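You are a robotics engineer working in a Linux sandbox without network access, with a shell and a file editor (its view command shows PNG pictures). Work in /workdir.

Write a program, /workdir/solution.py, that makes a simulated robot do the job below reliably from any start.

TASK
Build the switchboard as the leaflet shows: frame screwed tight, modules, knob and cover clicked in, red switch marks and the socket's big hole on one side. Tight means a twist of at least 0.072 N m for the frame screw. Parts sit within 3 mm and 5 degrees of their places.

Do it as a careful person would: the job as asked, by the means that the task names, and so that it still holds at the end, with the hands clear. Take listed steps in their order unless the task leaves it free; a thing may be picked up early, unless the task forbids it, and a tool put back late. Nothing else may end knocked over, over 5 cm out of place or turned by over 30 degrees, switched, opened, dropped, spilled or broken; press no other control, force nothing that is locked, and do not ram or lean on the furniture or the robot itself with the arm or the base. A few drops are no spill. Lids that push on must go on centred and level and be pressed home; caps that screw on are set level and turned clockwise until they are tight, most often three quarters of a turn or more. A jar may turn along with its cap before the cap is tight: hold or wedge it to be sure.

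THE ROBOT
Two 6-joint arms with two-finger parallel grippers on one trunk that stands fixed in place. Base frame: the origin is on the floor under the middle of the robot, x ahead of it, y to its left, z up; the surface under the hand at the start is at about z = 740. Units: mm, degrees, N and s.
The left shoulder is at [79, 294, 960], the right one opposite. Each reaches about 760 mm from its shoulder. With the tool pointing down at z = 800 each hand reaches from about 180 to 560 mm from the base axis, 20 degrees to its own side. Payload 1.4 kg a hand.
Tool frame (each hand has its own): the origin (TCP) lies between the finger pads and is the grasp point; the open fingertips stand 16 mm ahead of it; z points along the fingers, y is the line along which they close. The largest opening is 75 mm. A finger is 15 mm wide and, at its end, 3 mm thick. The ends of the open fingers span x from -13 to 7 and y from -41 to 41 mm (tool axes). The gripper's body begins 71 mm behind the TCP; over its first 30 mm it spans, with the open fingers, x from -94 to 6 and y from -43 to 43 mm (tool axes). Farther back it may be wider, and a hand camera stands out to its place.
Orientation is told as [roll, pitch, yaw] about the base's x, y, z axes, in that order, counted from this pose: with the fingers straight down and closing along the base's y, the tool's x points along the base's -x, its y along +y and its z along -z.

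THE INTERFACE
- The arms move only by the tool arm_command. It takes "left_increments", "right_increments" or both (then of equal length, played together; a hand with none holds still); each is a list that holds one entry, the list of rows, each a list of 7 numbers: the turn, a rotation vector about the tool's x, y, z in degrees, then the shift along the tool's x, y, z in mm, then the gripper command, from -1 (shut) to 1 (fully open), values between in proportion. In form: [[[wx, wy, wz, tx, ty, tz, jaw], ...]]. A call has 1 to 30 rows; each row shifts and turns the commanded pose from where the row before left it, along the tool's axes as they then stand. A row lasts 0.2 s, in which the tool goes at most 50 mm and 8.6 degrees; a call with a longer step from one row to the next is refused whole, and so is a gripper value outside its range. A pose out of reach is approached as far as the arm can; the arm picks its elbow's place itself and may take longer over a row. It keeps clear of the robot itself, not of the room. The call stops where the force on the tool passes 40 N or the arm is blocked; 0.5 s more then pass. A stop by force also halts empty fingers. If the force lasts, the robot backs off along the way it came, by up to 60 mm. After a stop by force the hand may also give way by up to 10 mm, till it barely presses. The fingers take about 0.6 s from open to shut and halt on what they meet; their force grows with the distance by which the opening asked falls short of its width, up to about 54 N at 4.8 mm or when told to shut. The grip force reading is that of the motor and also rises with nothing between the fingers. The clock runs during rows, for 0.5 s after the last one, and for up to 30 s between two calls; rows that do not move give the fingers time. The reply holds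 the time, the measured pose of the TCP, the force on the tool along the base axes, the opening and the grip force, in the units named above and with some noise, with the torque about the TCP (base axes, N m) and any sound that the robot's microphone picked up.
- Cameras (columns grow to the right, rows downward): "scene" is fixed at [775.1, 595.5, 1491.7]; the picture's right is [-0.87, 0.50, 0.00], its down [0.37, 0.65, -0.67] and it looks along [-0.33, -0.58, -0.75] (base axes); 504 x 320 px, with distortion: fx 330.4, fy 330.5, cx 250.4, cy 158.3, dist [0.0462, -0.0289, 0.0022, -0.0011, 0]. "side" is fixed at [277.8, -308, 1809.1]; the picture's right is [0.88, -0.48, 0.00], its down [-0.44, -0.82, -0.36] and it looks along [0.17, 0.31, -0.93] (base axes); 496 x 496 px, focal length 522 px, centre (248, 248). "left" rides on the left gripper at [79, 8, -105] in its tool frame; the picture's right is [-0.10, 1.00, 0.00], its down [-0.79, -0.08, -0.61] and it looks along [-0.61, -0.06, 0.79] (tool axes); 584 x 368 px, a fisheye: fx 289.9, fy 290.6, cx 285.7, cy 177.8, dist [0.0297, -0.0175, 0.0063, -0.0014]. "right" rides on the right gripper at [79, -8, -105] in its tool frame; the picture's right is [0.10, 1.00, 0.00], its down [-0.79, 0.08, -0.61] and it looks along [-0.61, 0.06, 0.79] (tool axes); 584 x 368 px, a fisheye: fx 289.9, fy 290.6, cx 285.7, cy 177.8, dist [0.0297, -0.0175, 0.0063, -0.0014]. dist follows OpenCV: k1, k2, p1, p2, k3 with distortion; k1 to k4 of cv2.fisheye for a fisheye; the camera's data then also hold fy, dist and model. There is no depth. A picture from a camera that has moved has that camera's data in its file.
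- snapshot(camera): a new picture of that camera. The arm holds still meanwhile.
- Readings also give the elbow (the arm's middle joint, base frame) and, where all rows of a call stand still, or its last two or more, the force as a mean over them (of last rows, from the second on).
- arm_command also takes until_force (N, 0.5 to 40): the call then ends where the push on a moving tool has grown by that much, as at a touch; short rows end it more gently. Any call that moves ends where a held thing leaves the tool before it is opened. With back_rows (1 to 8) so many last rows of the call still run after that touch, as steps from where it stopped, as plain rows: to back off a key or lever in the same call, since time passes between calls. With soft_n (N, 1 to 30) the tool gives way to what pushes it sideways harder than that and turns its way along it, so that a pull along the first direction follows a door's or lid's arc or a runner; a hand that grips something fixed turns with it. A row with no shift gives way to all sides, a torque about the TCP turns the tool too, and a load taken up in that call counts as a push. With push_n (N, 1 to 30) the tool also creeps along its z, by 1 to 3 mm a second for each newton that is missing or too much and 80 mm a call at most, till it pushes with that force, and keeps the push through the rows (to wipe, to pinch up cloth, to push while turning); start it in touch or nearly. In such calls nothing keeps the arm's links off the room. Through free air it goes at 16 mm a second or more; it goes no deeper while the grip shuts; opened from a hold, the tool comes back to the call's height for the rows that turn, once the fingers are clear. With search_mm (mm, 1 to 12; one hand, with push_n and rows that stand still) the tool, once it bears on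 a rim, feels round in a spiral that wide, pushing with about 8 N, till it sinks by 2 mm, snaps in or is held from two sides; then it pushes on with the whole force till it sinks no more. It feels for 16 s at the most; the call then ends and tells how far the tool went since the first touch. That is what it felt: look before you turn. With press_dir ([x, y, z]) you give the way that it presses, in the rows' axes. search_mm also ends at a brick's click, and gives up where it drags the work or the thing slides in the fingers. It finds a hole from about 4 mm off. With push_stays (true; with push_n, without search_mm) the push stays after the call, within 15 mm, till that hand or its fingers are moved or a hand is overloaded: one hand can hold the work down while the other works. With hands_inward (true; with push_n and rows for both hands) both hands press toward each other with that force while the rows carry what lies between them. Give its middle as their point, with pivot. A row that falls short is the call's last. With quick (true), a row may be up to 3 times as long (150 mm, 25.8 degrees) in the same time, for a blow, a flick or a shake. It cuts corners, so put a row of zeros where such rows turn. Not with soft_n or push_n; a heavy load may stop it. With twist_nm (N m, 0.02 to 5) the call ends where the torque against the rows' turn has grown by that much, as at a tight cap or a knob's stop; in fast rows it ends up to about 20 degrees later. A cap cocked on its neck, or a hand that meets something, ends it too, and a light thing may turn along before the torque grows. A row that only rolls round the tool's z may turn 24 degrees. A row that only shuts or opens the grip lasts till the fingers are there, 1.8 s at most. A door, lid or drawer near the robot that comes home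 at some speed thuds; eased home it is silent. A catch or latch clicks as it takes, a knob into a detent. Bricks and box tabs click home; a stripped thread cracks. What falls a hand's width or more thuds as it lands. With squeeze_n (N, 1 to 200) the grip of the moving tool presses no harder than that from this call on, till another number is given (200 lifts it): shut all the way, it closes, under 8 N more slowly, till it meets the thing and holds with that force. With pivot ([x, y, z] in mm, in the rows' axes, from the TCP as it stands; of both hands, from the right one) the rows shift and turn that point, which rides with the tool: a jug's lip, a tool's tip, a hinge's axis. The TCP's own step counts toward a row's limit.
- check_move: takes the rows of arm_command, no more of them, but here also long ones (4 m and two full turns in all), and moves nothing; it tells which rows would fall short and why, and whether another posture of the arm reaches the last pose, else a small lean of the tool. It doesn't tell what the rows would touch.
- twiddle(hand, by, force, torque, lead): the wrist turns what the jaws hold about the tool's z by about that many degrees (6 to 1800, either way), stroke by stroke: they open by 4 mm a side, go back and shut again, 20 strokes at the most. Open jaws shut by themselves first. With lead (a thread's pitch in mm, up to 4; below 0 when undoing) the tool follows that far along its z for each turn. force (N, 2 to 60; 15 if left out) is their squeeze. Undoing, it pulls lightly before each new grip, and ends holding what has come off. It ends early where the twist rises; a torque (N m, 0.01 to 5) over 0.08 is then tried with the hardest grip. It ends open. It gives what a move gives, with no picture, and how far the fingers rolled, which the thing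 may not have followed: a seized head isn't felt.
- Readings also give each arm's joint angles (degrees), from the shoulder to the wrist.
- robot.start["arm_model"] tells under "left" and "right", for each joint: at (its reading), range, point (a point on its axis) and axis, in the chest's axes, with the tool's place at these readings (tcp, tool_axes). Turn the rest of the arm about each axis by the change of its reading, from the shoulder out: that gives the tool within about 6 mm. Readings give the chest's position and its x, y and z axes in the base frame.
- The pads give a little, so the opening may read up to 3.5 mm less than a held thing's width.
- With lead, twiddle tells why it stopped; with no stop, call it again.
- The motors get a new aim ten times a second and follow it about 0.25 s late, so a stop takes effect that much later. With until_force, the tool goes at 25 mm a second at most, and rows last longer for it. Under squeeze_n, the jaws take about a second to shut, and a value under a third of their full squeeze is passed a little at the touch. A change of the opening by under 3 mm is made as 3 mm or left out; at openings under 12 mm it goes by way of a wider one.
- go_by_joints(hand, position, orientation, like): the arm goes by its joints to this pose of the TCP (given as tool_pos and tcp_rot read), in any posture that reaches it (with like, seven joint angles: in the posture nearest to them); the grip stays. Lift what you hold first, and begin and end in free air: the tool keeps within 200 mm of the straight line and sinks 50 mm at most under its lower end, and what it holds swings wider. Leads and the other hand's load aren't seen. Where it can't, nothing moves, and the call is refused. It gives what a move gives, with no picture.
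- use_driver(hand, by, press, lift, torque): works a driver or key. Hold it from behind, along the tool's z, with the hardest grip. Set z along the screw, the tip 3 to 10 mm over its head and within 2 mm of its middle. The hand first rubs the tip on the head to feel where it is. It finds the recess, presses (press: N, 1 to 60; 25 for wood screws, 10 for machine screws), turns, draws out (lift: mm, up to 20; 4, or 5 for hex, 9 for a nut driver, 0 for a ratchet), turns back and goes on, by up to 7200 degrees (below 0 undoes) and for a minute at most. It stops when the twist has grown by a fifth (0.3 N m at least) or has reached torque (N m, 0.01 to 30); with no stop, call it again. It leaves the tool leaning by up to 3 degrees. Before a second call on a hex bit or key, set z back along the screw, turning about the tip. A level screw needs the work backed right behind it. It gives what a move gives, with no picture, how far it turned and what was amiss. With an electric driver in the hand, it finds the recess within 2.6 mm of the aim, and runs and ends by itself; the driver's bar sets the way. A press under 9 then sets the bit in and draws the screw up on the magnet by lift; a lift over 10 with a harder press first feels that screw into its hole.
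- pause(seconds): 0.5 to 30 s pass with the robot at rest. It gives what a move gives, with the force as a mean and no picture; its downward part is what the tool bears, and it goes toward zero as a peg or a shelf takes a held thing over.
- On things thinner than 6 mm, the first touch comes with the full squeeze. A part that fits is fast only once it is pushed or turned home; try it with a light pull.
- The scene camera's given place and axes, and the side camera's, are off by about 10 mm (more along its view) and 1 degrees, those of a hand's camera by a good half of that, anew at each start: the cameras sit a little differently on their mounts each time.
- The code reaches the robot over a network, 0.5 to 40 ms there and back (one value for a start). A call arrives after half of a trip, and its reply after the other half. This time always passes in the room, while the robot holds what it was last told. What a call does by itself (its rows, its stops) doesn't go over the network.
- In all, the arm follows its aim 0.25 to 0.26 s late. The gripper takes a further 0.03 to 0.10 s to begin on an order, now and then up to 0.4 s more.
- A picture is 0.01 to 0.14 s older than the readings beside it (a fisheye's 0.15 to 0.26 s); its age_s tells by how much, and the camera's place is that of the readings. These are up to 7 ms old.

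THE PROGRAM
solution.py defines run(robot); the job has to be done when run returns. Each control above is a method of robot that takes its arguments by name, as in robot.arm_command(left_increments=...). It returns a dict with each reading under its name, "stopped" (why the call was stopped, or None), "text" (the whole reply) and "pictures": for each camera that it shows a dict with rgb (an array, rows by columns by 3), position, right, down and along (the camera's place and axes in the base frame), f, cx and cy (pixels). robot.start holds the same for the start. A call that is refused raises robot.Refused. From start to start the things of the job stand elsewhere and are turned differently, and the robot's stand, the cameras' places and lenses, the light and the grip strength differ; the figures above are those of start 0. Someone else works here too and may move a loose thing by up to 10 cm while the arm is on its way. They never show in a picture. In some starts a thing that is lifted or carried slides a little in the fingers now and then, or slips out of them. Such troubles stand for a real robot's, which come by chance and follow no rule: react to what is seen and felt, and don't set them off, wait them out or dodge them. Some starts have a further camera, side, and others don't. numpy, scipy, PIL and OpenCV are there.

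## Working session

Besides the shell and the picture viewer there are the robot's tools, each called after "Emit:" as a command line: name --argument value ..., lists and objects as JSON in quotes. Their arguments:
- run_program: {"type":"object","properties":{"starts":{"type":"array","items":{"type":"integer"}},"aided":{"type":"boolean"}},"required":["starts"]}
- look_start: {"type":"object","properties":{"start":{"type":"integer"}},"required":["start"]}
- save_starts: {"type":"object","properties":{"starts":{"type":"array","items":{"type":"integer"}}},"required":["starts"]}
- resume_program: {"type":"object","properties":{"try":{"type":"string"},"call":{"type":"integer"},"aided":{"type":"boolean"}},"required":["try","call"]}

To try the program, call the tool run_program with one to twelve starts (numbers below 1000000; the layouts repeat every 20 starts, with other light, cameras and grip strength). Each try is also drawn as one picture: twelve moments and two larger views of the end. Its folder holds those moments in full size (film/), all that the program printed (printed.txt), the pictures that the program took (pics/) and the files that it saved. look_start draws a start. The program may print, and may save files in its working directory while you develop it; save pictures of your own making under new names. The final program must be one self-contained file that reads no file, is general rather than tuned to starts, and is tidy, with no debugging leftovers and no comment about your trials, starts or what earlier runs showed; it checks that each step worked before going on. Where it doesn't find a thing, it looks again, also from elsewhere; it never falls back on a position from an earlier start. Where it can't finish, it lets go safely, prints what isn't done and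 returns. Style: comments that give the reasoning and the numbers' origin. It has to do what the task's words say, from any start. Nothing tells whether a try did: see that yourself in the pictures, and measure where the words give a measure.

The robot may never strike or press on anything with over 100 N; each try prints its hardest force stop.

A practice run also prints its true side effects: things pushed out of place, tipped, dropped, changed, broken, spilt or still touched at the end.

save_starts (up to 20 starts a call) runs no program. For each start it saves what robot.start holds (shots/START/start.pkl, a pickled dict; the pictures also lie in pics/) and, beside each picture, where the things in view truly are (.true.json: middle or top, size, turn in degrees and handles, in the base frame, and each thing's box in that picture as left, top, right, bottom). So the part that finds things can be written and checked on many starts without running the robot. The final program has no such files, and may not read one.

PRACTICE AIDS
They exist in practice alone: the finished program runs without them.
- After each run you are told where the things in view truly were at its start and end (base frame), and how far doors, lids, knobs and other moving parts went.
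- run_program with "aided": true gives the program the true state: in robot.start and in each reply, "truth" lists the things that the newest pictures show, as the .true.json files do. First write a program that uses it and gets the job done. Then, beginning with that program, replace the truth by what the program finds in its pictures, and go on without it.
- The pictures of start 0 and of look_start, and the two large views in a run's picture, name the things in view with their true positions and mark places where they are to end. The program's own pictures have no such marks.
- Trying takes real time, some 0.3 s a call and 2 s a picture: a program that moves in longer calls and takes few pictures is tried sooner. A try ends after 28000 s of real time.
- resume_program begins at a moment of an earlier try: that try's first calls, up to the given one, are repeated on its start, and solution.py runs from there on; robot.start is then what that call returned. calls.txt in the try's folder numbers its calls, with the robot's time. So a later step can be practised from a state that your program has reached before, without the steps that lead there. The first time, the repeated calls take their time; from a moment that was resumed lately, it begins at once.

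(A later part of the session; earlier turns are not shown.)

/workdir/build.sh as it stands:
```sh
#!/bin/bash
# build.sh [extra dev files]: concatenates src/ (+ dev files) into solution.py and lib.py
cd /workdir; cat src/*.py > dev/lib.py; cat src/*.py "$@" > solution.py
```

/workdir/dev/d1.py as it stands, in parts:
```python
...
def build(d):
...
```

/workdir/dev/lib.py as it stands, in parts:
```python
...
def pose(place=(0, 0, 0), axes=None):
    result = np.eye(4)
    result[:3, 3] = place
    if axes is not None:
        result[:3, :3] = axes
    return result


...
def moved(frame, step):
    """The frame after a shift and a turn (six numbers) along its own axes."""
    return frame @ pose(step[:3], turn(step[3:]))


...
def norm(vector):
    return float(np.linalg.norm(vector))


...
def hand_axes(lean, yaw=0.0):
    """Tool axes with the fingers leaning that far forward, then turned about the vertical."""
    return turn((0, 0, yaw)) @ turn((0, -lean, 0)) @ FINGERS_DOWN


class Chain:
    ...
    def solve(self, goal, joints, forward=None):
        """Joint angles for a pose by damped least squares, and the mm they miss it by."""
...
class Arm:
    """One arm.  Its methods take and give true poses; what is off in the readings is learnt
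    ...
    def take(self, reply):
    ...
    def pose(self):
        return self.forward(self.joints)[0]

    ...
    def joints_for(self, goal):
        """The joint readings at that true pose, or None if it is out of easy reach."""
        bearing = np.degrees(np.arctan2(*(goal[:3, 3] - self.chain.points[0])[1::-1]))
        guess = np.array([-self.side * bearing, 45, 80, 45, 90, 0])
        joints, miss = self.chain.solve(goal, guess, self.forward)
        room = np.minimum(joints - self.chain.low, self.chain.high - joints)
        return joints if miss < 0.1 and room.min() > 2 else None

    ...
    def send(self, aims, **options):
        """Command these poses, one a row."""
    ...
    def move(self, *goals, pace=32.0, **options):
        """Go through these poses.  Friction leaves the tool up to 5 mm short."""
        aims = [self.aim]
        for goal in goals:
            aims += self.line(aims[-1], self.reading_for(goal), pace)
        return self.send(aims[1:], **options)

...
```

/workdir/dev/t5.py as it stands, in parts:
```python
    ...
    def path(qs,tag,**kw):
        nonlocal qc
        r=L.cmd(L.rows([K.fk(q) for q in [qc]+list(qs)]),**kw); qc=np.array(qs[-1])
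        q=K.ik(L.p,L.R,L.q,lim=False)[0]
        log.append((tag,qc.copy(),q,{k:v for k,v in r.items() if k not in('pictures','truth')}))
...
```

Emit:
run_program --starts '[0,2,4,5,7,10,13,14,17,18]' --aided true

```text
start 0: the program crashed; ended at 14 s after 14 calls; force stops 0; side effects: none; picture: runs/009_start0/film.png
truly, at the start (base frame, mm): module frame middle [575.0, -75.0, 763.0], turned -90.0 degrees; fuse module middle [460.0, 145.0, 765.0], turned -90.0 degrees; indicator module middle [460.0, 265.0, 765.0], turned -90.0 degrees; switch module middle [550.0, 145.0, 765.0], turned -90.0 degrees; switch module middle [550.0, 205.0, 765.0], turned -90.0 degrees; switch module middle [550.0, 265.0, 765.0], turned -90.0 degrees; switch module middle [640.0, 205.0, 765.0], turned -90.0 degrees; bell module middle [460.0, 205.0, 765.0], turned -90.0 degrees; dimmer module middle [460.0, -310.0, 768.0], turned -90.0 degrees; socket module middle [460.0, -395.0, 763.0], turned -90.0 degrees; dimmer knob middle [545.0, -310.0, 756.0], turned -90.0 degrees; cover plate middle [680.0, -75.0, 763.0], turned -90.0 degrees; switchboard case middle [470.0, -75.0, 768.0], turned -90.0 degrees; yellow t-shirt middle [549.0, 492.0, 772.0], its own corners (two of the hem, then the upper outer ends) [[545.0, 571.0, 741.0], [553.0, 499.0, 741.0], [451.0, 443.0, 741.0], [626.0, 547.0, 741.0]], the middle of its top edge [526.0, 408.0, 745.0], 20% lying open; switchboard board middle [570.0, -75.0, 749.0], turned -90.0 degrees
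truly, at the end (base frame, mm): module frame middle [575.0, -75.0, 763.0], turned -90.0 degrees; fuse module middle [460.0, 145.0, 765.0], turned -90.0 degrees; indicator module middle [460.0, 265.0, 765.0], turned -90.0 degrees; switch module middle [550.0, 145.0, 765.0], turned -90.0 degrees; switch module middle [550.0, 205.0, 765.0], turned -90.0 degrees; switch module middle [550.0, 265.0, 765.0], turned -90.0 degrees; switch module middle [640.0, 205.0, 765.0], turned -90.0 degrees; bell module middle [460.0, 205.0, 765.0], turned -90.0 degrees; dimmer module middle [460.0, -310.0, 768.0], turned -90.0 degrees; socket module middle [460.0, -395.0, 763.0], turned -90.0 degrees; dimmer knob middle [545.0, -310.0, 756.0], turned -90.0 degrees; cover plate middle [680.0, -75.0, 763.0], turned -90.0 degrees; yellow t-shirt middle [549.0, 492.0, 772.0], its own corners (two of the hem, then the upper outer ends) [[545.0, 571.0, 741.0], [553.0, 499.0, 741.0], [451.0, 443.0, 741.0], [626.0, 547.0, 741.0]], the middle of its top edge [526.0, 408.0, 745.0], 20% lying open; switchboard case middle [470.0, -75.0, 768.0], turned -90.0 degrees; cross screwdriver middle [620.0, -410.0, 763.0], turned -180.0 degrees; switchboard board middle [570.0, -75.0, 749.0], turned -90.0 degrees
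Traceback (most recent call last):
  File "solution.py", line 1048, in run
    view(L,440,20,930,5,75); view(L,450,120,920,5,40); view(L,450,220,920,5,75); view(L,520,220,860,15,10)
    ~~~~^^^^^^^^^^^^^^^^^^^
  File "solution.py", line 1043, in view
    a.move(pose((x,y,z),hand_axes(lean))); a.send([a.aim])
    ~~~~~~^^^^^^^^^^^^^^^^^^^^^^^^^^^^^^^
  File "solution.py", line 729, in move
    aims += self.line(aims[-1], self.reading_for(goal), pace)
                                ~~~~~~~~~~~~~~~~^^^^^^
  File "solution.py", line 696, in reading_for
    raise Trouble(f'the {self.name} arm does not reach {goal[:3, 3].round().tolist()}')
<run_path>.Trouble: the left arm does not reach [440.0, 20.0, 930.0]

start 2: the program crashed; ended at 14 s after 14 calls; force stops 0; side effects: none; picture: runs/009_start2/film.png
truly, at the start (base frame, mm): module frame middle [575.0, -75.0, 763.0], turned -90.0 degrees; fuse module middle [460.0, 145.0, 765.0], turned -90.0 degrees; indicator module middle [460.0, 265.0, 765.0], turned -90.0 degrees; switch module middle [550.0, 145.0, 765.0], turned -90.0 degrees; switch module middle [550.0, 205.0, 765.0], turned -90.0 degrees; switch module middle [550.0, 265.0, 765.0], turned -90.0 degrees; switch module middle [640.0, 205.0, 765.0], turned -90.0 degrees; bell module middle [460.0, 205.0, 765.0], turned -90.0 degrees; dimmer module middle [460.0, -310.0, 768.0], turned -90.0 degrees; socket module middle [460.0, -395.0, 763.0], turned -90.0 degrees; dimmer knob middle [545.0, -310.0, 756.0], turned -90.0 degrees; cover plate middle [680.0, -75.0, 763.0], turned -90.0 degrees; yellow t-shirt middle [549.0, 492.0, 772.0], its own corners (two of the hem, then the upper outer ends) [[545.0, 571.0, 741.0], [553.0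, 499.0, 741.0], [451.0, 443.0, 741.0], [626.0, 547.0, 741.0]], the middle of its top edge [526.0, 408.0, 745.0], 20% lying open
truly, at the end (base frame, mm): module frame middle [575.0, -75.0, 763.0], turned -90.0 degrees; fuse module middle [460.0, 145.0, 765.0], turned -90.0 degrees; indicator module middle [460.0, 265.0, 765.0], turned -90.0 degrees; switch module middle [550.0, 145.0, 765.0], turned -90.0 degrees; switch module middle [550.0, 205.0, 765.0], turned -90.0 degrees; switch module middle [550.0, 265.0, 765.0], turned -90.0 degrees; switch module middle [640.0, 205.0, 765.0], turned -90.0 degrees; bell module middle [460.0, 205.0, 765.0], turned -90.0 degrees; dimmer module middle [460.0, -310.0, 768.0], turned -90.0 degrees; socket module middle [460.0, -395.0, 763.0], turned -90.0 degrees; dimmer knob middle [545.0, -310.0, 756.0], turned -90.0 degrees; cover plate middle [680.0, -75.0, 763.0], turned -90.0 degrees; yellow t-shirt middle [549.0, 492.0, 772.0], its own corners (two of the hem, then the upper outer ends) [[545.0, 571.0, 741.0], [553.0, 499.0, 741.0], [451.0, 443.0, 741.0], [626.0, 547.0, 741.0]], the middle of its top edge [526.0, 408.0, 745.0], 20% lying open; switchboard case middle [470.0, -75.0, 768.0], turned -90.0 degrees; cross screwdriver middle [620.0, -410.0, 763.0], turned -180.0 degrees; switchboard board middle [570.0, -75.0, 749.0], turned -90.0 degrees
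Traceback (most recent call last):
  File "solution.py", line 1048, in run
    view(L,440,20,930,5,75); view(L,450,120,920,5,40); view(L,450,220,920,5,75); view(L,520,220,860,15,10)
    ~~~~^^^^^^^^^^^^^^^^^^^
  File "solution.py", line 1043, in view
    a.move(pose((x,y,z),hand_axes(lean))); a.send([a.aim])
    ~~~~~~^^^^^^^^^^^^^^^^^^^^^^^^^^^^^^^
  File "solution.py", line 729, in move
    aims += self.line(aims[-1], self.reading_for(goal), pace)
                                ~~~~~~~~~~~~~~~~^^^^^^
  File "solution.py", line 696, in reading_for
    raise Trouble(f'the {self.name} arm does not reach {goal[:3, 3].round().tolist()}')
<run_path>.Trouble: the left arm does not reach [440.0, 20.0, 930.0]

start 4: the program crashed; ended at 12 s after 14 calls; force stops 0; side effects: none; picture: runs/009_start4/film.png
truly, at the start (base frame, mm): module frame middle [575.0, -75.0, 763.0], turned -90.0 degrees; fuse module middle [460.0, 145.0, 765.0], turned -90.0 degrees; indicator module middle [460.0, 265.0, 765.0], turned -90.0 degrees; switch module middle [550.0, 145.0, 765.0], turned -90.0 degrees; switch module middle [550.0, 205.0, 765.0], turned -90.0 degrees; switch module middle [550.0, 265.0, 765.0], turned -90.0 degrees; switch module middle [640.0, 205.0, 765.0], turned -90.0 degrees; bell module middle [460.0, 205.0, 765.0], turned -90.0 degrees; dimmer module middle [460.0, -310.0, 768.0], turned -90.0 degrees; socket module middle [460.0, -395.0, 763.0], turned -90.0 degrees; dimmer knob middle [545.0, -310.0, 756.0], turned -90.0 degrees; cover plate middle [680.0, -75.0, 763.0], turned -90.0 degrees; switchboard case middle [470.0, -75.0, 768.0], turned -90.0 degrees; yellow t-shirt middle [549.0, 492.0, 772.0], its own corners (two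 of the hem, then the upper outer ends) [[545.0, 571.0, 741.0], [553.0, 499.0, 741.0], [451.0, 443.0, 741.0], [626.0, 547.0, 741.0]], the middle of its top edge [526.0, 408.0, 745.0], 20% lying open; switchboard board middle [570.0, -75.0, 749.0], turned -90.0 degrees
truly, at the end (base frame, mm): module frame middle [575.0, -75.0, 763.0], turned -90.0 degrees; fuse module middle [460.0, 145.0, 765.0], turned -90.0 degrees; indicator module middle [460.0, 265.0, 765.0], turned -90.0 degrees; switch module middle [550.0, 145.0, 765.0], turned -90.0 degrees; switch module middle [550.0, 205.0, 765.0], turned -90.0 degrees; switch module middle [550.0, 265.0, 765.0], turned -90.0 degrees; switch module middle [640.0, 205.0, 765.0], turned -90.0 degrees; bell module middle [460.0, 205.0, 765.0], turned -90.0 degrees; dimmer module middle [460.0, -310.0, 768.0], turned -90.0 degrees; socket module middle [460.0, -395.0, 763.0], turned -90.0 degrees; dimmer knob middle [545.0, -310.0, 756.0], turned -90.0 degrees; cover plate middle [680.0, -75.0, 763.0], turned -90.0 degrees; yellow t-shirt middle [549.0, 492.0, 772.0], its own corners (two of the hem, then the upper outer ends) [[545.0, 571.0, 741.0], [553.0, 499.0, 741.0], [451.0, 443.0, 741.0], [626.0, 547.0, 741.0]], the middle of its top edge [526.0, 408.0, 745.0], 20% lying open; switchboard case middle [470.0, -75.0, 768.0], turned -90.0 degrees; cross screwdriver middle [620.0, -410.0, 763.0], turned -180.0 degrees; switchboard board middle [570.0, -75.0, 749.0], turned -90.0 degrees
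Traceback (most recent call last):
  File "solution.py", line 1048, in run
    view(L,440,20,930,5,75); view(L,450,120,920,5,40); view(L,450,220,920,5,75); view(L,520,220,860,15,10)
    ~~~~^^^^^^^^^^^^^^^^^^^
  File "solution.py", line 1043, in view
    a.move(pose((x,y,z),hand_axes(lean))); a.send([a.aim])
    ~~~~~~^^^^^^^^^^^^^^^^^^^^^^^^^^^^^^^
  File "solution.py", line 729, in move
    aims += self.line(aims[-1], self.reading_for(goal), pace)
                                ~~~~~~~~~~~~~~~~^^^^^^
  File "solution.py", line 696, in reading_for
    raise Trouble(f'the {self.name} arm does not reach {goal[:3, 3].round().tolist()}')
<run_path>.Trouble: the left arm does not reach [440.0, 20.0, 930.0]

start 5: the program crashed; ended at 12 s after 14 calls; force stops 0; side effects: none; picture: runs/009_start5/film.png
truly, at the start (base frame, mm): module frame middle [575.0, -75.0, 763.0], turned -90.0 degrees; fuse module middle [460.0, 145.0, 765.0], turned -90.0 degrees; indicator module middle [460.0, 265.0, 765.0], turned -90.0 degrees; switch module middle [550.0, 145.0, 765.0], turned -90.0 degrees; switch module middle [550.0, 205.0, 765.0], turned -90.0 degrees; switch module middle [550.0, 265.0, 765.0], turned -90.0 degrees; switch module middle [640.0, 205.0, 765.0], turned -90.0 degrees; bell module middle [460.0, 205.0, 765.0], turned -90.0 degrees; dimmer module middle [460.0, -310.0, 768.0], turned -90.0 degrees; socket module middle [460.0, -395.0, 763.0], turned -90.0 degrees; dimmer knob middle [545.0, -310.0, 756.0], turned -90.0 degrees; cover plate middle [680.0, -75.0, 763.0], turned -90.0 degrees; switchboard case middle [470.0, -75.0, 768.0], turned -90.0 degrees; switchboard board middle [570.0, -75.0, 749.0], turned -90.0 degrees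; yellow t-shirt middle [549.0, 492.0, 772.0], its own corners (two of the hem, then the upper outer ends) [[545.0, 571.0, 741.0], [553.0, 499.0, 741.0], [451.0, 443.0, 741.0], [626.0, 547.0, 741.0]], the middle of its top edge [526.0, 408.0, 745.0], 20% lying open
truly, at the end (base frame, mm): module frame middle [575.0, -75.0, 763.0], turned -90.0 degrees; fuse module middle [460.0, 145.0, 765.0], turned -90.0 degrees; indicator module middle [460.0, 265.0, 765.0], turned -90.0 degrees; switch module middle [550.0, 145.0, 765.0], turned -90.0 degrees; switch module middle [550.0, 205.0, 765.0], turned -90.0 degrees; switch module middle [550.0, 265.0, 765.0], turned -90.0 degrees; switch module middle [640.0, 205.0, 765.0], turned -90.0 degrees; bell module middle [460.0, 205.0, 765.0], turned -90.0 degrees; dimmer module middle [460.0, -310.0, 768.0], turned -90.0 degrees; socket module middle [460.0, -395.0, 763.0], turned -90.0 degrees; dimmer knob middle [545.0, -310.0, 756.0], turned -90.0 degrees; cover plate middle [680.0, -75.0, 763.0], turned -90.0 degrees; yellow t-shirt middle [549.0, 492.0, 772.0], its own corners (two of the hem, then the upper outer ends) [[545.0, 571.0, 741.0], [553.0, 499.0, 741.0], [451.0, 443.0, 741.0], [626.0, 547.0, 741.0]], the middle of its top edge [526.0, 408.0, 745.0], 20% lying open; switchboard case middle [470.0, -75.0, 768.0], turned -90.0 degrees; cross screwdriver middle [620.0, -410.0, 763.0], turned -180.0 degrees; switchboard board middle [570.0, -75.0, 749.0], turned -90.0 degrees
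Traceback (most recent call last):
  File "solution.py", line 1048, in run
    view(L,440,20,930,5,75); view(L,450,120,920,5,40); view(L,450,220,920,5,75); view(L,520,220,860,15,10)
    ~~~~^^^^^^^^^^^^^^^^^^^
  File "solution.py", line 1043, in view
    a.move(pose((x,y,z),hand_axes(lean))); a.send([a.aim])
    ~~~~~~^^^^^^^^^^^^^^^^^^^^^^^^^^^^^^^
  File "solution.py", line 729, in move
    aims += self.line(aims[-1], self.reading_for(goal), pace)
                                ~~~~~~~~~~~~~~~~^^^^^^
  File "solution.py", line 696, in reading_for
    raise Trouble(f'the {self.name} arm does not reach {goal[:3, 3].round().tolist()}')
<run_path>.Trouble: the left arm does not reach [440.0, 20.0, 930.0]

start 7: the program crashed; ended at 14 s after 14 calls; force stops 0; side effects: none; picture: runs/009_start7/film.png
truly, at the start (base frame, mm): module frame middle [575.0, -75.0, 763.0], turned -90.0 degrees; fuse module middle [460.0, 145.0, 765.0], turned -90.0 degrees; indicator module middle [460.0, 265.0, 765.0], turned -90.0 degrees; switch module middle [550.0, 145.0, 765.0], turned -90.0 degrees; switch module middle [550.0, 205.0, 765.0], turned -90.0 degrees; switch module middle [550.0, 265.0, 765.0], turned -90.0 degrees; switch module middle [640.0, 205.0, 765.0], turned -90.0 degrees; bell module middle [460.0, 205.0, 765.0], turned -90.0 degrees; dimmer module middle [460.0, -310.0, 768.0], turned -90.0 degrees; socket module middle [460.0, -395.0, 763.0], turned -90.0 degrees; dimmer knob middle [545.0, -310.0, 756.0], turned -90.0 degrees; cover plate middle [680.0, -75.0, 763.0], turned -90.0 degrees; yellow t-shirt middle [549.0, 492.0, 772.0], its own corners (two of the hem, then the upper outer ends) [[545.0, 571.0, 741.0], [553.0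, 499.0, 741.0], [451.0, 443.0, 741.0], [626.0, 547.0, 741.0]], the middle of its top edge [526.0, 408.0, 745.0], 20% lying open; cross screwdriver middle [620.0, -410.0, 763.0], turned -180.0 degrees
truly, at the end (base frame, mm): module frame middle [575.0, -75.0, 763.0], turned -90.0 degrees; fuse module middle [460.0, 145.0, 765.0], turned -90.0 degrees; indicator module middle [460.0, 265.0, 765.0], turned -90.0 degrees; switch module middle [550.0, 145.0, 765.0], turned -90.0 degrees; switch module middle [550.0, 205.0, 765.0], turned -90.0 degrees; switch module middle [550.0, 265.0, 765.0], turned -90.0 degrees; switch module middle [640.0, 205.0, 765.0], turned -90.0 degrees; bell module middle [460.0, 205.0, 765.0], turned -90.0 degrees; dimmer module middle [460.0, -310.0, 768.0], turned -90.0 degrees; socket module middle [460.0, -395.0, 763.0], turned -90.0 degrees; dimmer knob middle [545.0, -310.0, 756.0], turned -90.0 degrees; cover plate middle [680.0, -75.0, 763.0], turned -90.0 degrees; yellow t-shirt middle [549.0, 492.0, 772.0], its own corners (two of the hem, then the upper outer ends) [[545.0, 571.0, 741.0], [553.0, 499.0, 741.0], [451.0, 443.0, 741.0], [626.0, 547.0, 741.0]], the middle of its top edge [526.0, 408.0, 745.0], 20% lying open; switchboard case middle [470.0, -75.0, 768.0], turned -90.0 degrees; cross screwdriver middle [620.0, -410.0, 763.0], turned -180.0 degrees; switchboard board middle [570.0, -75.0, 749.0], turned -90.0 degrees
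Traceback (most recent call last):
  File "solution.py", line 1048, in run
    view(L,440,20,930,5,75); view(L,450,120,920,5,40); view(L,450,220,920,5,75); view(L,520,220,860,15,10)
    ~~~~^^^^^^^^^^^^^^^^^^^
  File "solution.py", line 1043, in view
    a.move(pose((x,y,z),hand_axes(lean))); a.send([a.aim])
    ~~~~~~^^^^^^^^^^^^^^^^^^^^^^^^^^^^^^^
  File "solution.py", line 729, in move
    aims += self.line(aims[-1], self.reading_for(goal), pace)
                                ~~~~~~~~~~~~~~~~^^^^^^
  File "solution.py", line 696, in reading_for
    raise Trouble(f'the {self.name} arm does not reach {goal[:3, 3].round().tolist()}')
<run_path>.Trouble: the left arm does not reach [440.0, 20.0, 930.0]

start 10: the program crashed; ended at 13 s after 14 calls; force stops 0; side effects: none; picture: runs/009_start10/film.png
truly, at the start (base frame, mm): module frame middle [575.0, -75.0, 763.0], turned -90.0 degrees; frame screw middle [625.0, -305.0, 759.0], turned -90.0 degrees; frame screw middle [625.0, -345.0, 759.0], turned -90.0 degrees; fuse module middle [460.0, 145.0, 765.0], turned -90.0 degrees; indicator module middle [460.0, 265.0, 765.0], turned -90.0 degrees; switch module middle [550.0, 145.0, 765.0], turned -90.0 degrees; switch module middle [550.0, 205.0, 765.0], turned -90.0 degrees; switch module middle [550.0, 265.0, 765.0], turned -90.0 degrees; switch module middle [640.0, 205.0, 765.0], turned -90.0 degrees; bell module middle [460.0, 205.0, 765.0], turned -90.0 degrees; dimmer module middle [460.0, -310.0, 768.0], turned -90.0 degrees; socket module middle [460.0, -395.0, 763.0], turned -90.0 degrees; dimmer knob middle [545.0, -310.0, 756.0], turned -90.0 degrees; cover plate middle [680.0, -75.0, 763.0], turned -90.0 degrees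; switchboard case middle [470.0, -75.0, 768.0], turned -90.0 degrees; yellow t-shirt middle [549.0, 492.0, 772.0], its own corners (two of the hem, then the upper outer ends) [[545.0, 571.0, 741.0], [553.0, 499.0, 741.0], [451.0, 443.0, 741.0], [626.0, 547.0, 741.0]], the middle of its top edge [526.0, 408.0, 745.0], 20% lying open
truly, at the end (base frame, mm): module frame middle [575.0, -75.0, 763.0], turned -90.0 degrees; frame screw middle [625.0, -305.0, 759.0], turned -90.0 degrees; frame screw middle [625.0, -345.0, 759.0], turned -90.0 degrees; fuse module middle [460.0, 145.0, 765.0], turned -90.0 degrees; indicator module middle [460.0, 265.0, 765.0], turned -90.0 degrees; switch module middle [550.0, 145.0, 765.0], turned -90.0 degrees; switch module middle [550.0, 205.0, 765.0], turned -90.0 degrees; switch module middle [550.0, 265.0, 765.0], turned -90.0 degrees; switch module middle [640.0, 205.0, 765.0], turned -90.0 degrees; bell module middle [460.0, 205.0, 765.0], turned -90.0 degrees; dimmer module middle [460.0, -310.0, 768.0], turned -90.0 degrees; socket module middle [460.0, -395.0, 763.0], turned -90.0 degrees; dimmer knob middle [545.0, -310.0, 756.0], turned -90.0 degrees; cover plate middle [680.0, -75.0, 763.0], turned -90.0 degrees; yellow t-shirt middle [549.0, 492.0, 772.0], its own corners (two of the hem, then the upper outer ends) [[545.0, 571.0, 741.0], [553.0, 499.0, 741.0], [451.0, 443.0, 741.0], [626.0, 547.0, 741.0]], the middle of its top edge [526.0, 408.0, 745.0], 20% lying open; switchboard case middle [470.0, -75.0, 768.0], turned -90.0 degrees
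Traceback (most recent call last):
  File "solution.py", line 1048, in run
    view(L,440,20,930,5,75); view(L,450,120,920,5,40); view(L,450,220,920,5,75); view(L,520,220,860,15,10)
    ~~~~^^^^^^^^^^^^^^^^^^^
  File "solution.py", line 1043, in view
    a.move(pose((x,y,z),hand_axes(lean))); a.send([a.aim])
    ~~~~~~^^^^^^^^^^^^^^^^^^^^^^^^^^^^^^^
  File "solution.py", line 729, in move
    aims += self.line(aims[-1], self.reading_for(goal), pace)
                                ~~~~~~~~~~~~~~~~^^^^^^
  File "solution.py", line 696, in reading_for
    raise Trouble(f'the {self.name} arm does not reach {goal[:3, 3].round().tolist()}')
<run_path>.Trouble: the left arm does not reach [440.0, 20.0, 930.0]

start 13: the program crashed; ended at 12 s after 14 calls; force stops 0; side effects: none; picture: runs/009_start13/film.png
truly, at the start (base frame, mm): module frame middle [575.0, -75.0, 763.0], turned -90.0 degrees; frame screw middle [625.0, -305.0, 759.0], turned -90.0 degrees; frame screw middle [625.0, -345.0, 759.0], turned -90.0 degrees; fuse module middle [460.0, 145.0, 765.0], turned -90.0 degrees; indicator module middle [460.0, 265.0, 765.0], turned -90.0 degrees; switch module middle [550.0, 145.0, 765.0], turned -90.0 degrees; switch module middle [550.0, 205.0, 765.0], turned -90.0 degrees; switch module middle [550.0, 265.0, 765.0], turned -90.0 degrees; switch module middle [640.0, 205.0, 765.0], turned -90.0 degrees; bell module middle [460.0, 205.0, 765.0], turned -90.0 degrees; dimmer module middle [460.0, -310.0, 768.0], turned -90.0 degrees; socket module middle [460.0, -395.0, 763.0], turned -90.0 degrees; dimmer knob middle [545.0, -310.0, 756.0], turned -90.0 degrees; cover plate middle [680.0, -75.0, 763.0], turned -90.0 degrees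; switchboard case middle [470.0, -75.0, 768.0], turned -90.0 degrees; switchboard board middle [570.0, -75.0, 749.0], turned -90.0 degrees
truly, at the end (base frame, mm): module frame middle [575.0, -75.0, 763.0], turned -90.0 degrees; frame screw middle [625.0, -305.0, 759.0], turned -90.0 degrees; frame screw middle [625.0, -345.0, 759.0], turned -90.0 degrees; fuse module middle [460.0, 145.0, 765.0], turned -90.0 degrees; indicator module middle [460.0, 265.0, 765.0], turned -90.0 degrees; switch module middle [550.0, 145.0, 765.0], turned -90.0 degrees; switch module middle [550.0, 205.0, 765.0], turned -90.0 degrees; switch module middle [550.0, 265.0, 765.0], turned -90.0 degrees; switch module middle [640.0, 205.0, 765.0], turned -90.0 degrees; bell module middle [460.0, 205.0, 765.0], turned -90.0 degrees; dimmer module middle [460.0, -310.0, 768.0], turned -90.0 degrees; socket module middle [460.0, -395.0, 763.0], turned -90.0 degrees; dimmer knob middle [545.0, -310.0, 756.0], turned -90.0 degrees; cover plate middle [680.0, -75.0, 763.0], turned -90.0 degrees; yellow t-shirt middle [549.0, 492.0, 772.0], its own corners (two of the hem, then the upper outer ends) [[545.0, 571.0, 741.0], [553.0, 499.0, 741.0], [451.0, 443.0, 741.0], [626.0, 547.0, 741.0]], the middle of its top edge [526.0, 408.0, 745.0], 20% lying open; switchboard case middle [470.0, -75.0, 768.0], turned -90.0 degrees
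Traceback (most recent call last):
  File "solution.py", line 1048, in run
    view(L,440,20,930,5,75); view(L,450,120,920,5,40); view(L,450,220,920,5,75); view(L,520,220,860,15,10)
    ~~~~^^^^^^^^^^^^^^^^^^^
  File "solution.py", line 1043, in view
    a.move(pose((x,y,z),hand_axes(lean))); a.send([a.aim])
    ~~~~~~^^^^^^^^^^^^^^^^^^^^^^^^^^^^^^^
  File "solution.py", line 729, in move
    aims += self.line(aims[-1], self.reading_for(goal), pace)
                                ~~~~~~~~~~~~~~~~^^^^^^
  File "solution.py", line 696, in reading_for
    raise Trouble(f'the {self.name} arm does not reach {goal[:3, 3].round().tolist()}')
<run_path>.Trouble: the left arm does not reach [440.0, 20.0, 930.0]

start 14: the program crashed; ended at 14 s after 14 calls; force stops 0; side effects: none; picture: runs/009_start14/film.png
truly, at the start (base frame, mm): module frame middle [575.0, -75.0, 763.0], turned -90.0 degrees; fuse module middle [460.0, 145.0, 765.0], turned -90.0 degrees; indicator module middle [460.0, 265.0, 765.0], turned -90.0 degrees; switch module middle [550.0, 145.0, 765.0], turned -90.0 degrees; switch module middle [550.0, 205.0, 765.0], turned -90.0 degrees; switch module middle [550.0, 265.0, 765.0], turned -90.0 degrees; switch module middle [640.0, 205.0, 765.0], turned -90.0 degrees; bell module middle [460.0, 205.0, 765.0], turned -90.0 degrees; dimmer module middle [460.0, -310.0, 768.0], turned -90.0 degrees; socket module middle [460.0, -395.0, 763.0], turned -90.0 degrees; dimmer knob middle [545.0, -310.0, 756.0], turned -90.0 degrees; cover plate middle [680.0, -75.0, 763.0], turned -90.0 degrees; yellow t-shirt middle [549.0, 492.0, 772.0], its own corners (two of the hem, then the upper outer ends) [[545.0, 571.0, 741.0],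 [553.0, 499.0, 741.0], [451.0, 443.0, 741.0], [626.0, 547.0, 741.0]], the middle of its top edge [526.0, 408.0, 745.0], 20% lying open; cross screwdriver middle [620.0, -410.0, 763.0], turned -180.0 degrees
truly, at the end (base frame, mm): module frame middle [575.0, -75.0, 763.0], turned -90.0 degrees; fuse module middle [460.0, 145.0, 765.0], turned -90.0 degrees; indicator module middle [460.0, 265.0, 765.0], turned -90.0 degrees; switch module middle [550.0, 145.0, 765.0], turned -90.0 degrees; switch module middle [550.0, 205.0, 765.0], turned -90.0 degrees; switch module middle [550.0, 265.0, 765.0], turned -90.0 degrees; switch module middle [640.0, 205.0, 765.0], turned -90.0 degrees; bell module middle [460.0, 205.0, 765.0], turned -90.0 degrees; dimmer module middle [460.0, -310.0, 768.0], turned -90.0 degrees; socket module middle [460.0, -395.0, 763.0], turned -90.0 degrees; dimmer knob middle [545.0, -310.0, 756.0], turned -90.0 degrees; cover plate middle [680.0, -75.0, 763.0], turned -90.0 degrees; yellow t-shirt middle [549.0, 492.0, 772.0], its own corners (two of the hem, then the upper outer ends) [[545.0, 571.0, 741.0], [553.0, 499.0, 741.0], [451.0, 443.0, 741.0], [626.0, 547.0, 741.0]], the middle of its top edge [526.0, 408.0, 745.0], 20% lying open; switchboard case middle [470.0, -75.0, 768.0], turned -90.0 degrees; cross screwdriver middle [620.0, -410.0, 763.0], turned -180.0 degrees; switchboard board middle [570.0, -75.0, 749.0], turned -90.0 degrees
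Traceback (most recent call last):
  File "solution.py", line 1048, in run
    view(L,440,20,930,5,75); view(L,450,120,920,5,40); view(L,450,220,920,5,75); view(L,520,220,860,15,10)
    ~~~~^^^^^^^^^^^^^^^^^^^
  File "solution.py", line 1043, in view
    a.move(pose((x,y,z),hand_axes(lean))); a.send([a.aim])
    ~~~~~~^^^^^^^^^^^^^^^^^^^^^^^^^^^^^^^
  File "solution.py", line 729, in move
    aims += self.line(aims[-1], self.reading_for(goal), pace)
                                ~~~~~~~~~~~~~~~~^^^^^^
  File "solution.py", line 696, in reading_for
    raise Trouble(f'the {self.name} arm does not reach {goal[:3, 3].round().tolist()}')
<run_path>.Trouble: the left arm does not reach [440.0, 20.0, 930.0]

start 17: the program crashed; ended at 12 s after 14 calls; force stops 0; side effects: none; picture: runs/009_start17/film.png
truly, at the start (base frame, mm): module frame middle [575.0, -75.0, 763.0], turned -90.0 degrees; fuse module middle [460.0, 145.0, 765.0], turned -90.0 degrees; indicator module middle [460.0, 265.0, 765.0], turned -90.0 degrees; switch module middle [550.0, 145.0, 765.0], turned -90.0 degrees; switch module middle [550.0, 205.0, 765.0], turned -90.0 degrees; switch module middle [550.0, 265.0, 765.0], turned -90.0 degrees; switch module middle [640.0, 205.0, 765.0], turned -90.0 degrees; bell module middle [460.0, 205.0, 765.0], turned -90.0 degrees; dimmer module middle [460.0, -310.0, 768.0], turned -90.0 degrees; socket module middle [460.0, -395.0, 763.0], turned -90.0 degrees; dimmer knob middle [545.0, -310.0, 756.0], turned -90.0 degrees; cover plate middle [680.0, -75.0, 763.0], turned -90.0 degrees; switchboard case middle [470.0, -75.0, 768.0], turned -90.0 degrees; yellow t-shirt middle [549.0, 492.0, 772.0], its own corners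 (two of the hem, then the upper outer ends) [[545.0, 571.0, 741.0], [553.0, 499.0, 741.0], [451.0, 443.0, 741.0], [626.0, 547.0, 741.0]], the middle of its top edge [526.0, 408.0, 745.0], 20% lying open; switchboard board middle [570.0, -75.0, 749.0], turned -90.0 degrees
truly, at the end (base frame, mm): module frame middle [575.0, -75.0, 763.0], turned -90.0 degrees; fuse module middle [460.0, 145.0, 765.0], turned -90.0 degrees; indicator module middle [460.0, 265.0, 765.0], turned -90.0 degrees; switch module middle [550.0, 145.0, 765.0], turned -90.0 degrees; switch module middle [550.0, 205.0, 765.0], turned -90.0 degrees; switch module middle [550.0, 265.0, 765.0], turned -90.0 degrees; switch module middle [640.0, 205.0, 765.0], turned -90.0 degrees; bell module middle [460.0, 205.0, 765.0], turned -90.0 degrees; dimmer module middle [460.0, -310.0, 768.0], turned -90.0 degrees; socket module middle [460.0, -395.0, 763.0], turned -90.0 degrees; dimmer knob middle [545.0, -310.0, 756.0], turned -90.0 degrees; cover plate middle [680.0, -75.0, 763.0], turned -90.0 degrees; yellow t-shirt middle [549.0, 492.0, 772.0], its own corners (two of the hem, then the upper outer ends) [[545.0, 571.0, 741.0], [553.0, 499.0, 741.0], [451.0, 443.0, 741.0], [626.0, 547.0, 741.0]], the middle of its top edge [526.0, 408.0, 745.0], 20% lying open; switchboard case middle [470.0, -75.0, 768.0], turned -90.0 degrees; cross screwdriver middle [620.0, -410.0, 763.0], turned -180.0 degrees; switchboard board middle [570.0, -75.0, 749.0], turned -90.0 degrees
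Traceback (most recent call last):
  File "solution.py", line 1048, in run
    view(L,440,20,930,5,75); view(L,450,120,920,5,40); view(L,450,220,920,5,75); view(L,520,220,860,15,10)
    ~~~~^^^^^^^^^^^^^^^^^^^
  File "solution.py", line 1043, in view
    a.move(pose((x,y,z),hand_axes(lean))); a.send([a.aim])
    ~~~~~~^^^^^^^^^^^^^^^^^^^^^^^^^^^^^^^
  File "solution.py", line 729, in move
    aims += self.line(aims[-1], self.reading_for(goal), pace)
                                ~~~~~~~~~~~~~~~~^^^^^^
  File "solution.py", line 696, in reading_for
    raise Trouble(f'the {self.name} arm does not reach {goal[:3, 3].round().tolist()}')
<run_path>.Trouble: the left arm does not reach [440.0, 20.0, 930.0]

start 18: the program crashed; ended at 12 s after 14 calls; force stops 0; side effects: none; picture: runs/009_start18/film.png
truly, at the start (base frame, mm): module frame middle [575.0, -75.0, 763.0], turned -90.0 degrees; fuse module middle [460.0, 145.0, 765.0], turned -90.0 degrees; indicator module middle [460.0, 265.0, 765.0], turned -90.0 degrees; switch module middle [550.0, 145.0, 765.0], turned -90.0 degrees; switch module middle [550.0, 205.0, 765.0], turned -90.0 degrees; switch module middle [550.0, 265.0, 765.0], turned -90.0 degrees; switch module middle [640.0, 205.0, 765.0], turned -90.0 degrees; bell module middle [460.0, 205.0, 765.0], turned -90.0 degrees; dimmer module middle [460.0, -310.0, 768.0], turned -90.0 degrees; socket module middle [460.0, -395.0, 763.0], turned -90.0 degrees; dimmer knob middle [545.0, -310.0, 756.0], turned -90.0 degrees; cover plate middle [680.0, -75.0, 763.0], turned -90.0 degrees; switchboard case middle [470.0, -75.0, 768.0], turned -90.0 degrees; switchboard board middle [570.0, -75.0, 749.0], turned -90.0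 degrees; yellow t-shirt middle [549.0, 492.0, 772.0], its own corners (two of the hem, then the upper outer ends) [[545.0, 571.0, 741.0], [553.0, 499.0, 741.0], [451.0, 443.0, 741.0], [626.0, 547.0, 741.0]], the middle of its top edge [526.0, 408.0, 745.0], 20% lying open
truly, at the end (base frame, mm): module frame middle [575.0, -75.0, 763.0], turned -90.0 degrees; fuse module middle [460.0, 145.0, 765.0], turned -90.0 degrees; indicator module middle [460.0, 265.0, 765.0], turned -90.0 degrees; switch module middle [550.0, 145.0, 765.0], turned -90.0 degrees; switch module middle [550.0, 205.0, 765.0], turned -90.0 degrees; switch module middle [550.0, 265.0, 765.0], turned -90.0 degrees; switch module middle [640.0, 205.0, 765.0], turned -90.0 degrees; bell module middle [460.0, 205.0, 765.0], turned -90.0 degrees; dimmer module middle [460.0, -310.0, 768.0], turned -90.0 degrees; socket module middle [460.0, -395.0, 763.0], turned -90.0 degrees; dimmer knob middle [545.0, -310.0, 756.0], turned -90.0 degrees; cover plate middle [680.0, -75.0, 763.0], turned -90.0 degrees; yellow t-shirt middle [549.0, 492.0, 772.0], its own corners (two of the hem, then the upper outer ends) [[545.0, 571.0, 741.0], [553.0, 499.0, 741.0], [451.0, 443.0, 741.0], [626.0, 547.0, 741.0]], the middle of its top edge [526.0, 408.0, 745.0], 20% lying open; switchboard case middle [470.0, -75.0, 768.0], turned -90.0 degrees; cross screwdriver middle [620.0, -410.0, 763.0], turned -180.0 degrees; switchboard board middle [570.0, -75.0, 749.0], turned -90.0 degrees
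Traceback (most recent call last):
  File "solution.py", line 1048, in run
    view(L,440,20,930,5,75); view(L,450,120,920,5,40); view(L,450,220,920,5,75); view(L,520,220,860,15,10)
    ~~~~^^^^^^^^^^^^^^^^^^^
  File "solution.py", line 1043, in view
    a.move(pose((x,y,z),hand_axes(lean))); a.send([a.aim])
    ~~~~~~^^^^^^^^^^^^^^^^^^^^^^^^^^^^^^^
  File "solution.py", line 729, in move
    aims += self.line(aims[-1], self.reading_for(goal), pace)
                                ~~~~~~~~~~~~~~~~^^^^^^
  File "solution.py", line 696, in reading_for
    raise Trouble(f'the {self.name} arm does not reach {goal[:3, 3].round().tolist()}')
<run_path>.Trouble: the left arm does not reach [440.0, 20.0, 930.0]
```

```bash
cd /workdir
cat > dev/fake.py <<'E'
"offline kinematic stand-in: python3 dev/fake.py [start]"
import sys,pickle,runpy,os,numpy as np
sys.path.insert(0,'/workdir/dev')
import lib
from scipy.spatial.transform import Rotation
class Fake:
    class Refused(Exception): pass
    def __init__(s,n):
        s.start=pickle.load(open(f'/workdir/shots/{n}/start.pkl','rb')); s.r={k:v for k,v in s.start.items() if k!='pictures'}
        s.arms={a:lib.Arm(s,a) for a in ('left','right')}; s.t=0
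    def arm_command(s,**kw):
        for a,A in s.arms.items():
            rows=kw.get(a+'_increments')
            if not rows: continue
            T=A.reading; q=A.joints; assert len(rows[0])<=30
            for r in rows[0]:
                assert np.linalg.norm(r[:3])<=8.6 and np.linalg.norm(r[3:6])<=50,r
                T=lib.moved(T,np.r_[r[3:6],r[:3]]); q,e=A.chain.solve(T,q)
                if e>1: print('SHORT',a,T[:3,3],e)
            s.r=dict(s.r); s.r[a+'_tool_pos']=T[:3,3]; s.r[a+'_tcp_rot']=Rotation.from_matrix(T[:3,:3]@lib.FINGERS_DOWN).as_euler('xyz',degrees=True)
            s.r[a+'_joint angles']=np.insert(q,2,0); s.r[a+'_grip_width']=(r[6]+1)*37.5; A.take(s.r)
        return s.r
    def snapshot(s,camera): return dict(pictures=s.start['pictures'])
    def pause(s,seconds): return s.r
if __name__=='__main__':
    os.chdir('/tmp'); runpy.run_path('/workdir/solution.py')['run'](Fake(int(sys.argv[1]) if sys.argv[1:] else 0)); print('fake ok')
E
cat > dev/t6.py <<'E'
def run(robot):
    import pickle
    L, R = Arm(robot,'left'), Arm(robot,'right'); log=[]
    def view(a,x,y,z,w):
        a.jaw=w/37.5-1
        lean=next(l for l in range(0,45,5) if a.joints_for(pose((x+15,y,z),hand_axes(l))) is not None)
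        a.move(pose((x,y,z),hand_axes(lean))); a.send([a.aim])
        log.append((a.name,a.reply,robot.snapshot(camera=a.name)['pictures'][a.name]))
    L.move(pose((330,330,950),hand_axes(0)))
    view(R,440,-100,920,75); view(R,450,-200,910,40); view(R,460,-330,910,75); view(R,560,-330,850,10)
    R.move(pose((330,-330,950),hand_axes(0)))
    view(L,440,60,920,75); view(L,450,140,910,40); view(L,460,220,910,75); view(L,560,220,860,10)
    pickle.dump(log,open('log.pkl','wb'))
E
./build.sh dev/t6.py; python3 dev/fake.py 0;python3 dev/fake.py 13; cd dev; python3 - <<'E'
from fake import *
from lib import *
F=Fake(0); A=F.arms['right']
for z in (780,850,920):
  for lean in (0,10,20,30,40):
    x=400
    while (q:=A.joints_for(pose((x+5,-300,z),hand_axes(lean)))) is not None: x+=5; last=q
    print(z,lean,x-60,last.round(), A.joints_for(pose((x-10,-300,z),hand_axes(lean))).round())
E
```

```text
fake ok
fake ok
780 0 485 [ 0. 76. 28. 76. 90.  0.] [ 0. 70. 40. 70. 90.  0.]
780 10 530 [ 0. 80. 20. 70. 90.  0.] [ 0. 71. 37. 62. 90.  0.]
780 20 570 [ 0. 77. 27. 56. 90.  0.] [ 0. 70. 40. 50. 90.  0.]
780 30 615 [ 0. 81. 21. 48. 90.  0.] [ 0. 73. 37. 40. 90.  0.]
780 40 655 [ 0. 83. 21. 36. 90.  0.] [ 0. 75. 38. 28. 90.  0.]
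850 0 470 [ 0. 67. 31. 82. 90.  0.] [ 0. 61. 42. 77. 90.  0.]
850 10 515 [ 0. 70. 24. 76. 90.  0.] [ 0. 63. 38. 69. 90.  0.]
850 20 560 [ 0. 73. 19. 68. 90.  0.] [ 0. 64. 36. 60. 90.  0.]
850 30 600 [ 0. 69. 28. 52. 90.  0.] [ 0. 63. 40. 46. 90.  0.]
850 40 645 [ 0. 74. 24. 43. 90.  0.] [ 0. 66. 38. 35. 90.  0.]
920 0 435 [ 0. 53. 42. 85. 90.  0.] [ 0. 49. 49. 82. 90.  0.]
920 10 490 [ 0. 61. 25. 84. 90.  0.] [ 0. 54. 38. 78. 90.  0.]
920 20 535 [ 0. 63. 23. 75. 90.  0.] [ 0. 55. 37. 68. 90.  0.]
920 30 580 [ 0. 63. 24. 63. 90.  0.] [ 0. 56. 38. 56. 90.  0.]
920 40 625 [ 0. 65. 25. 50. 90.  0.] [ 0. 58. 38. 44. 90.  0.]
```

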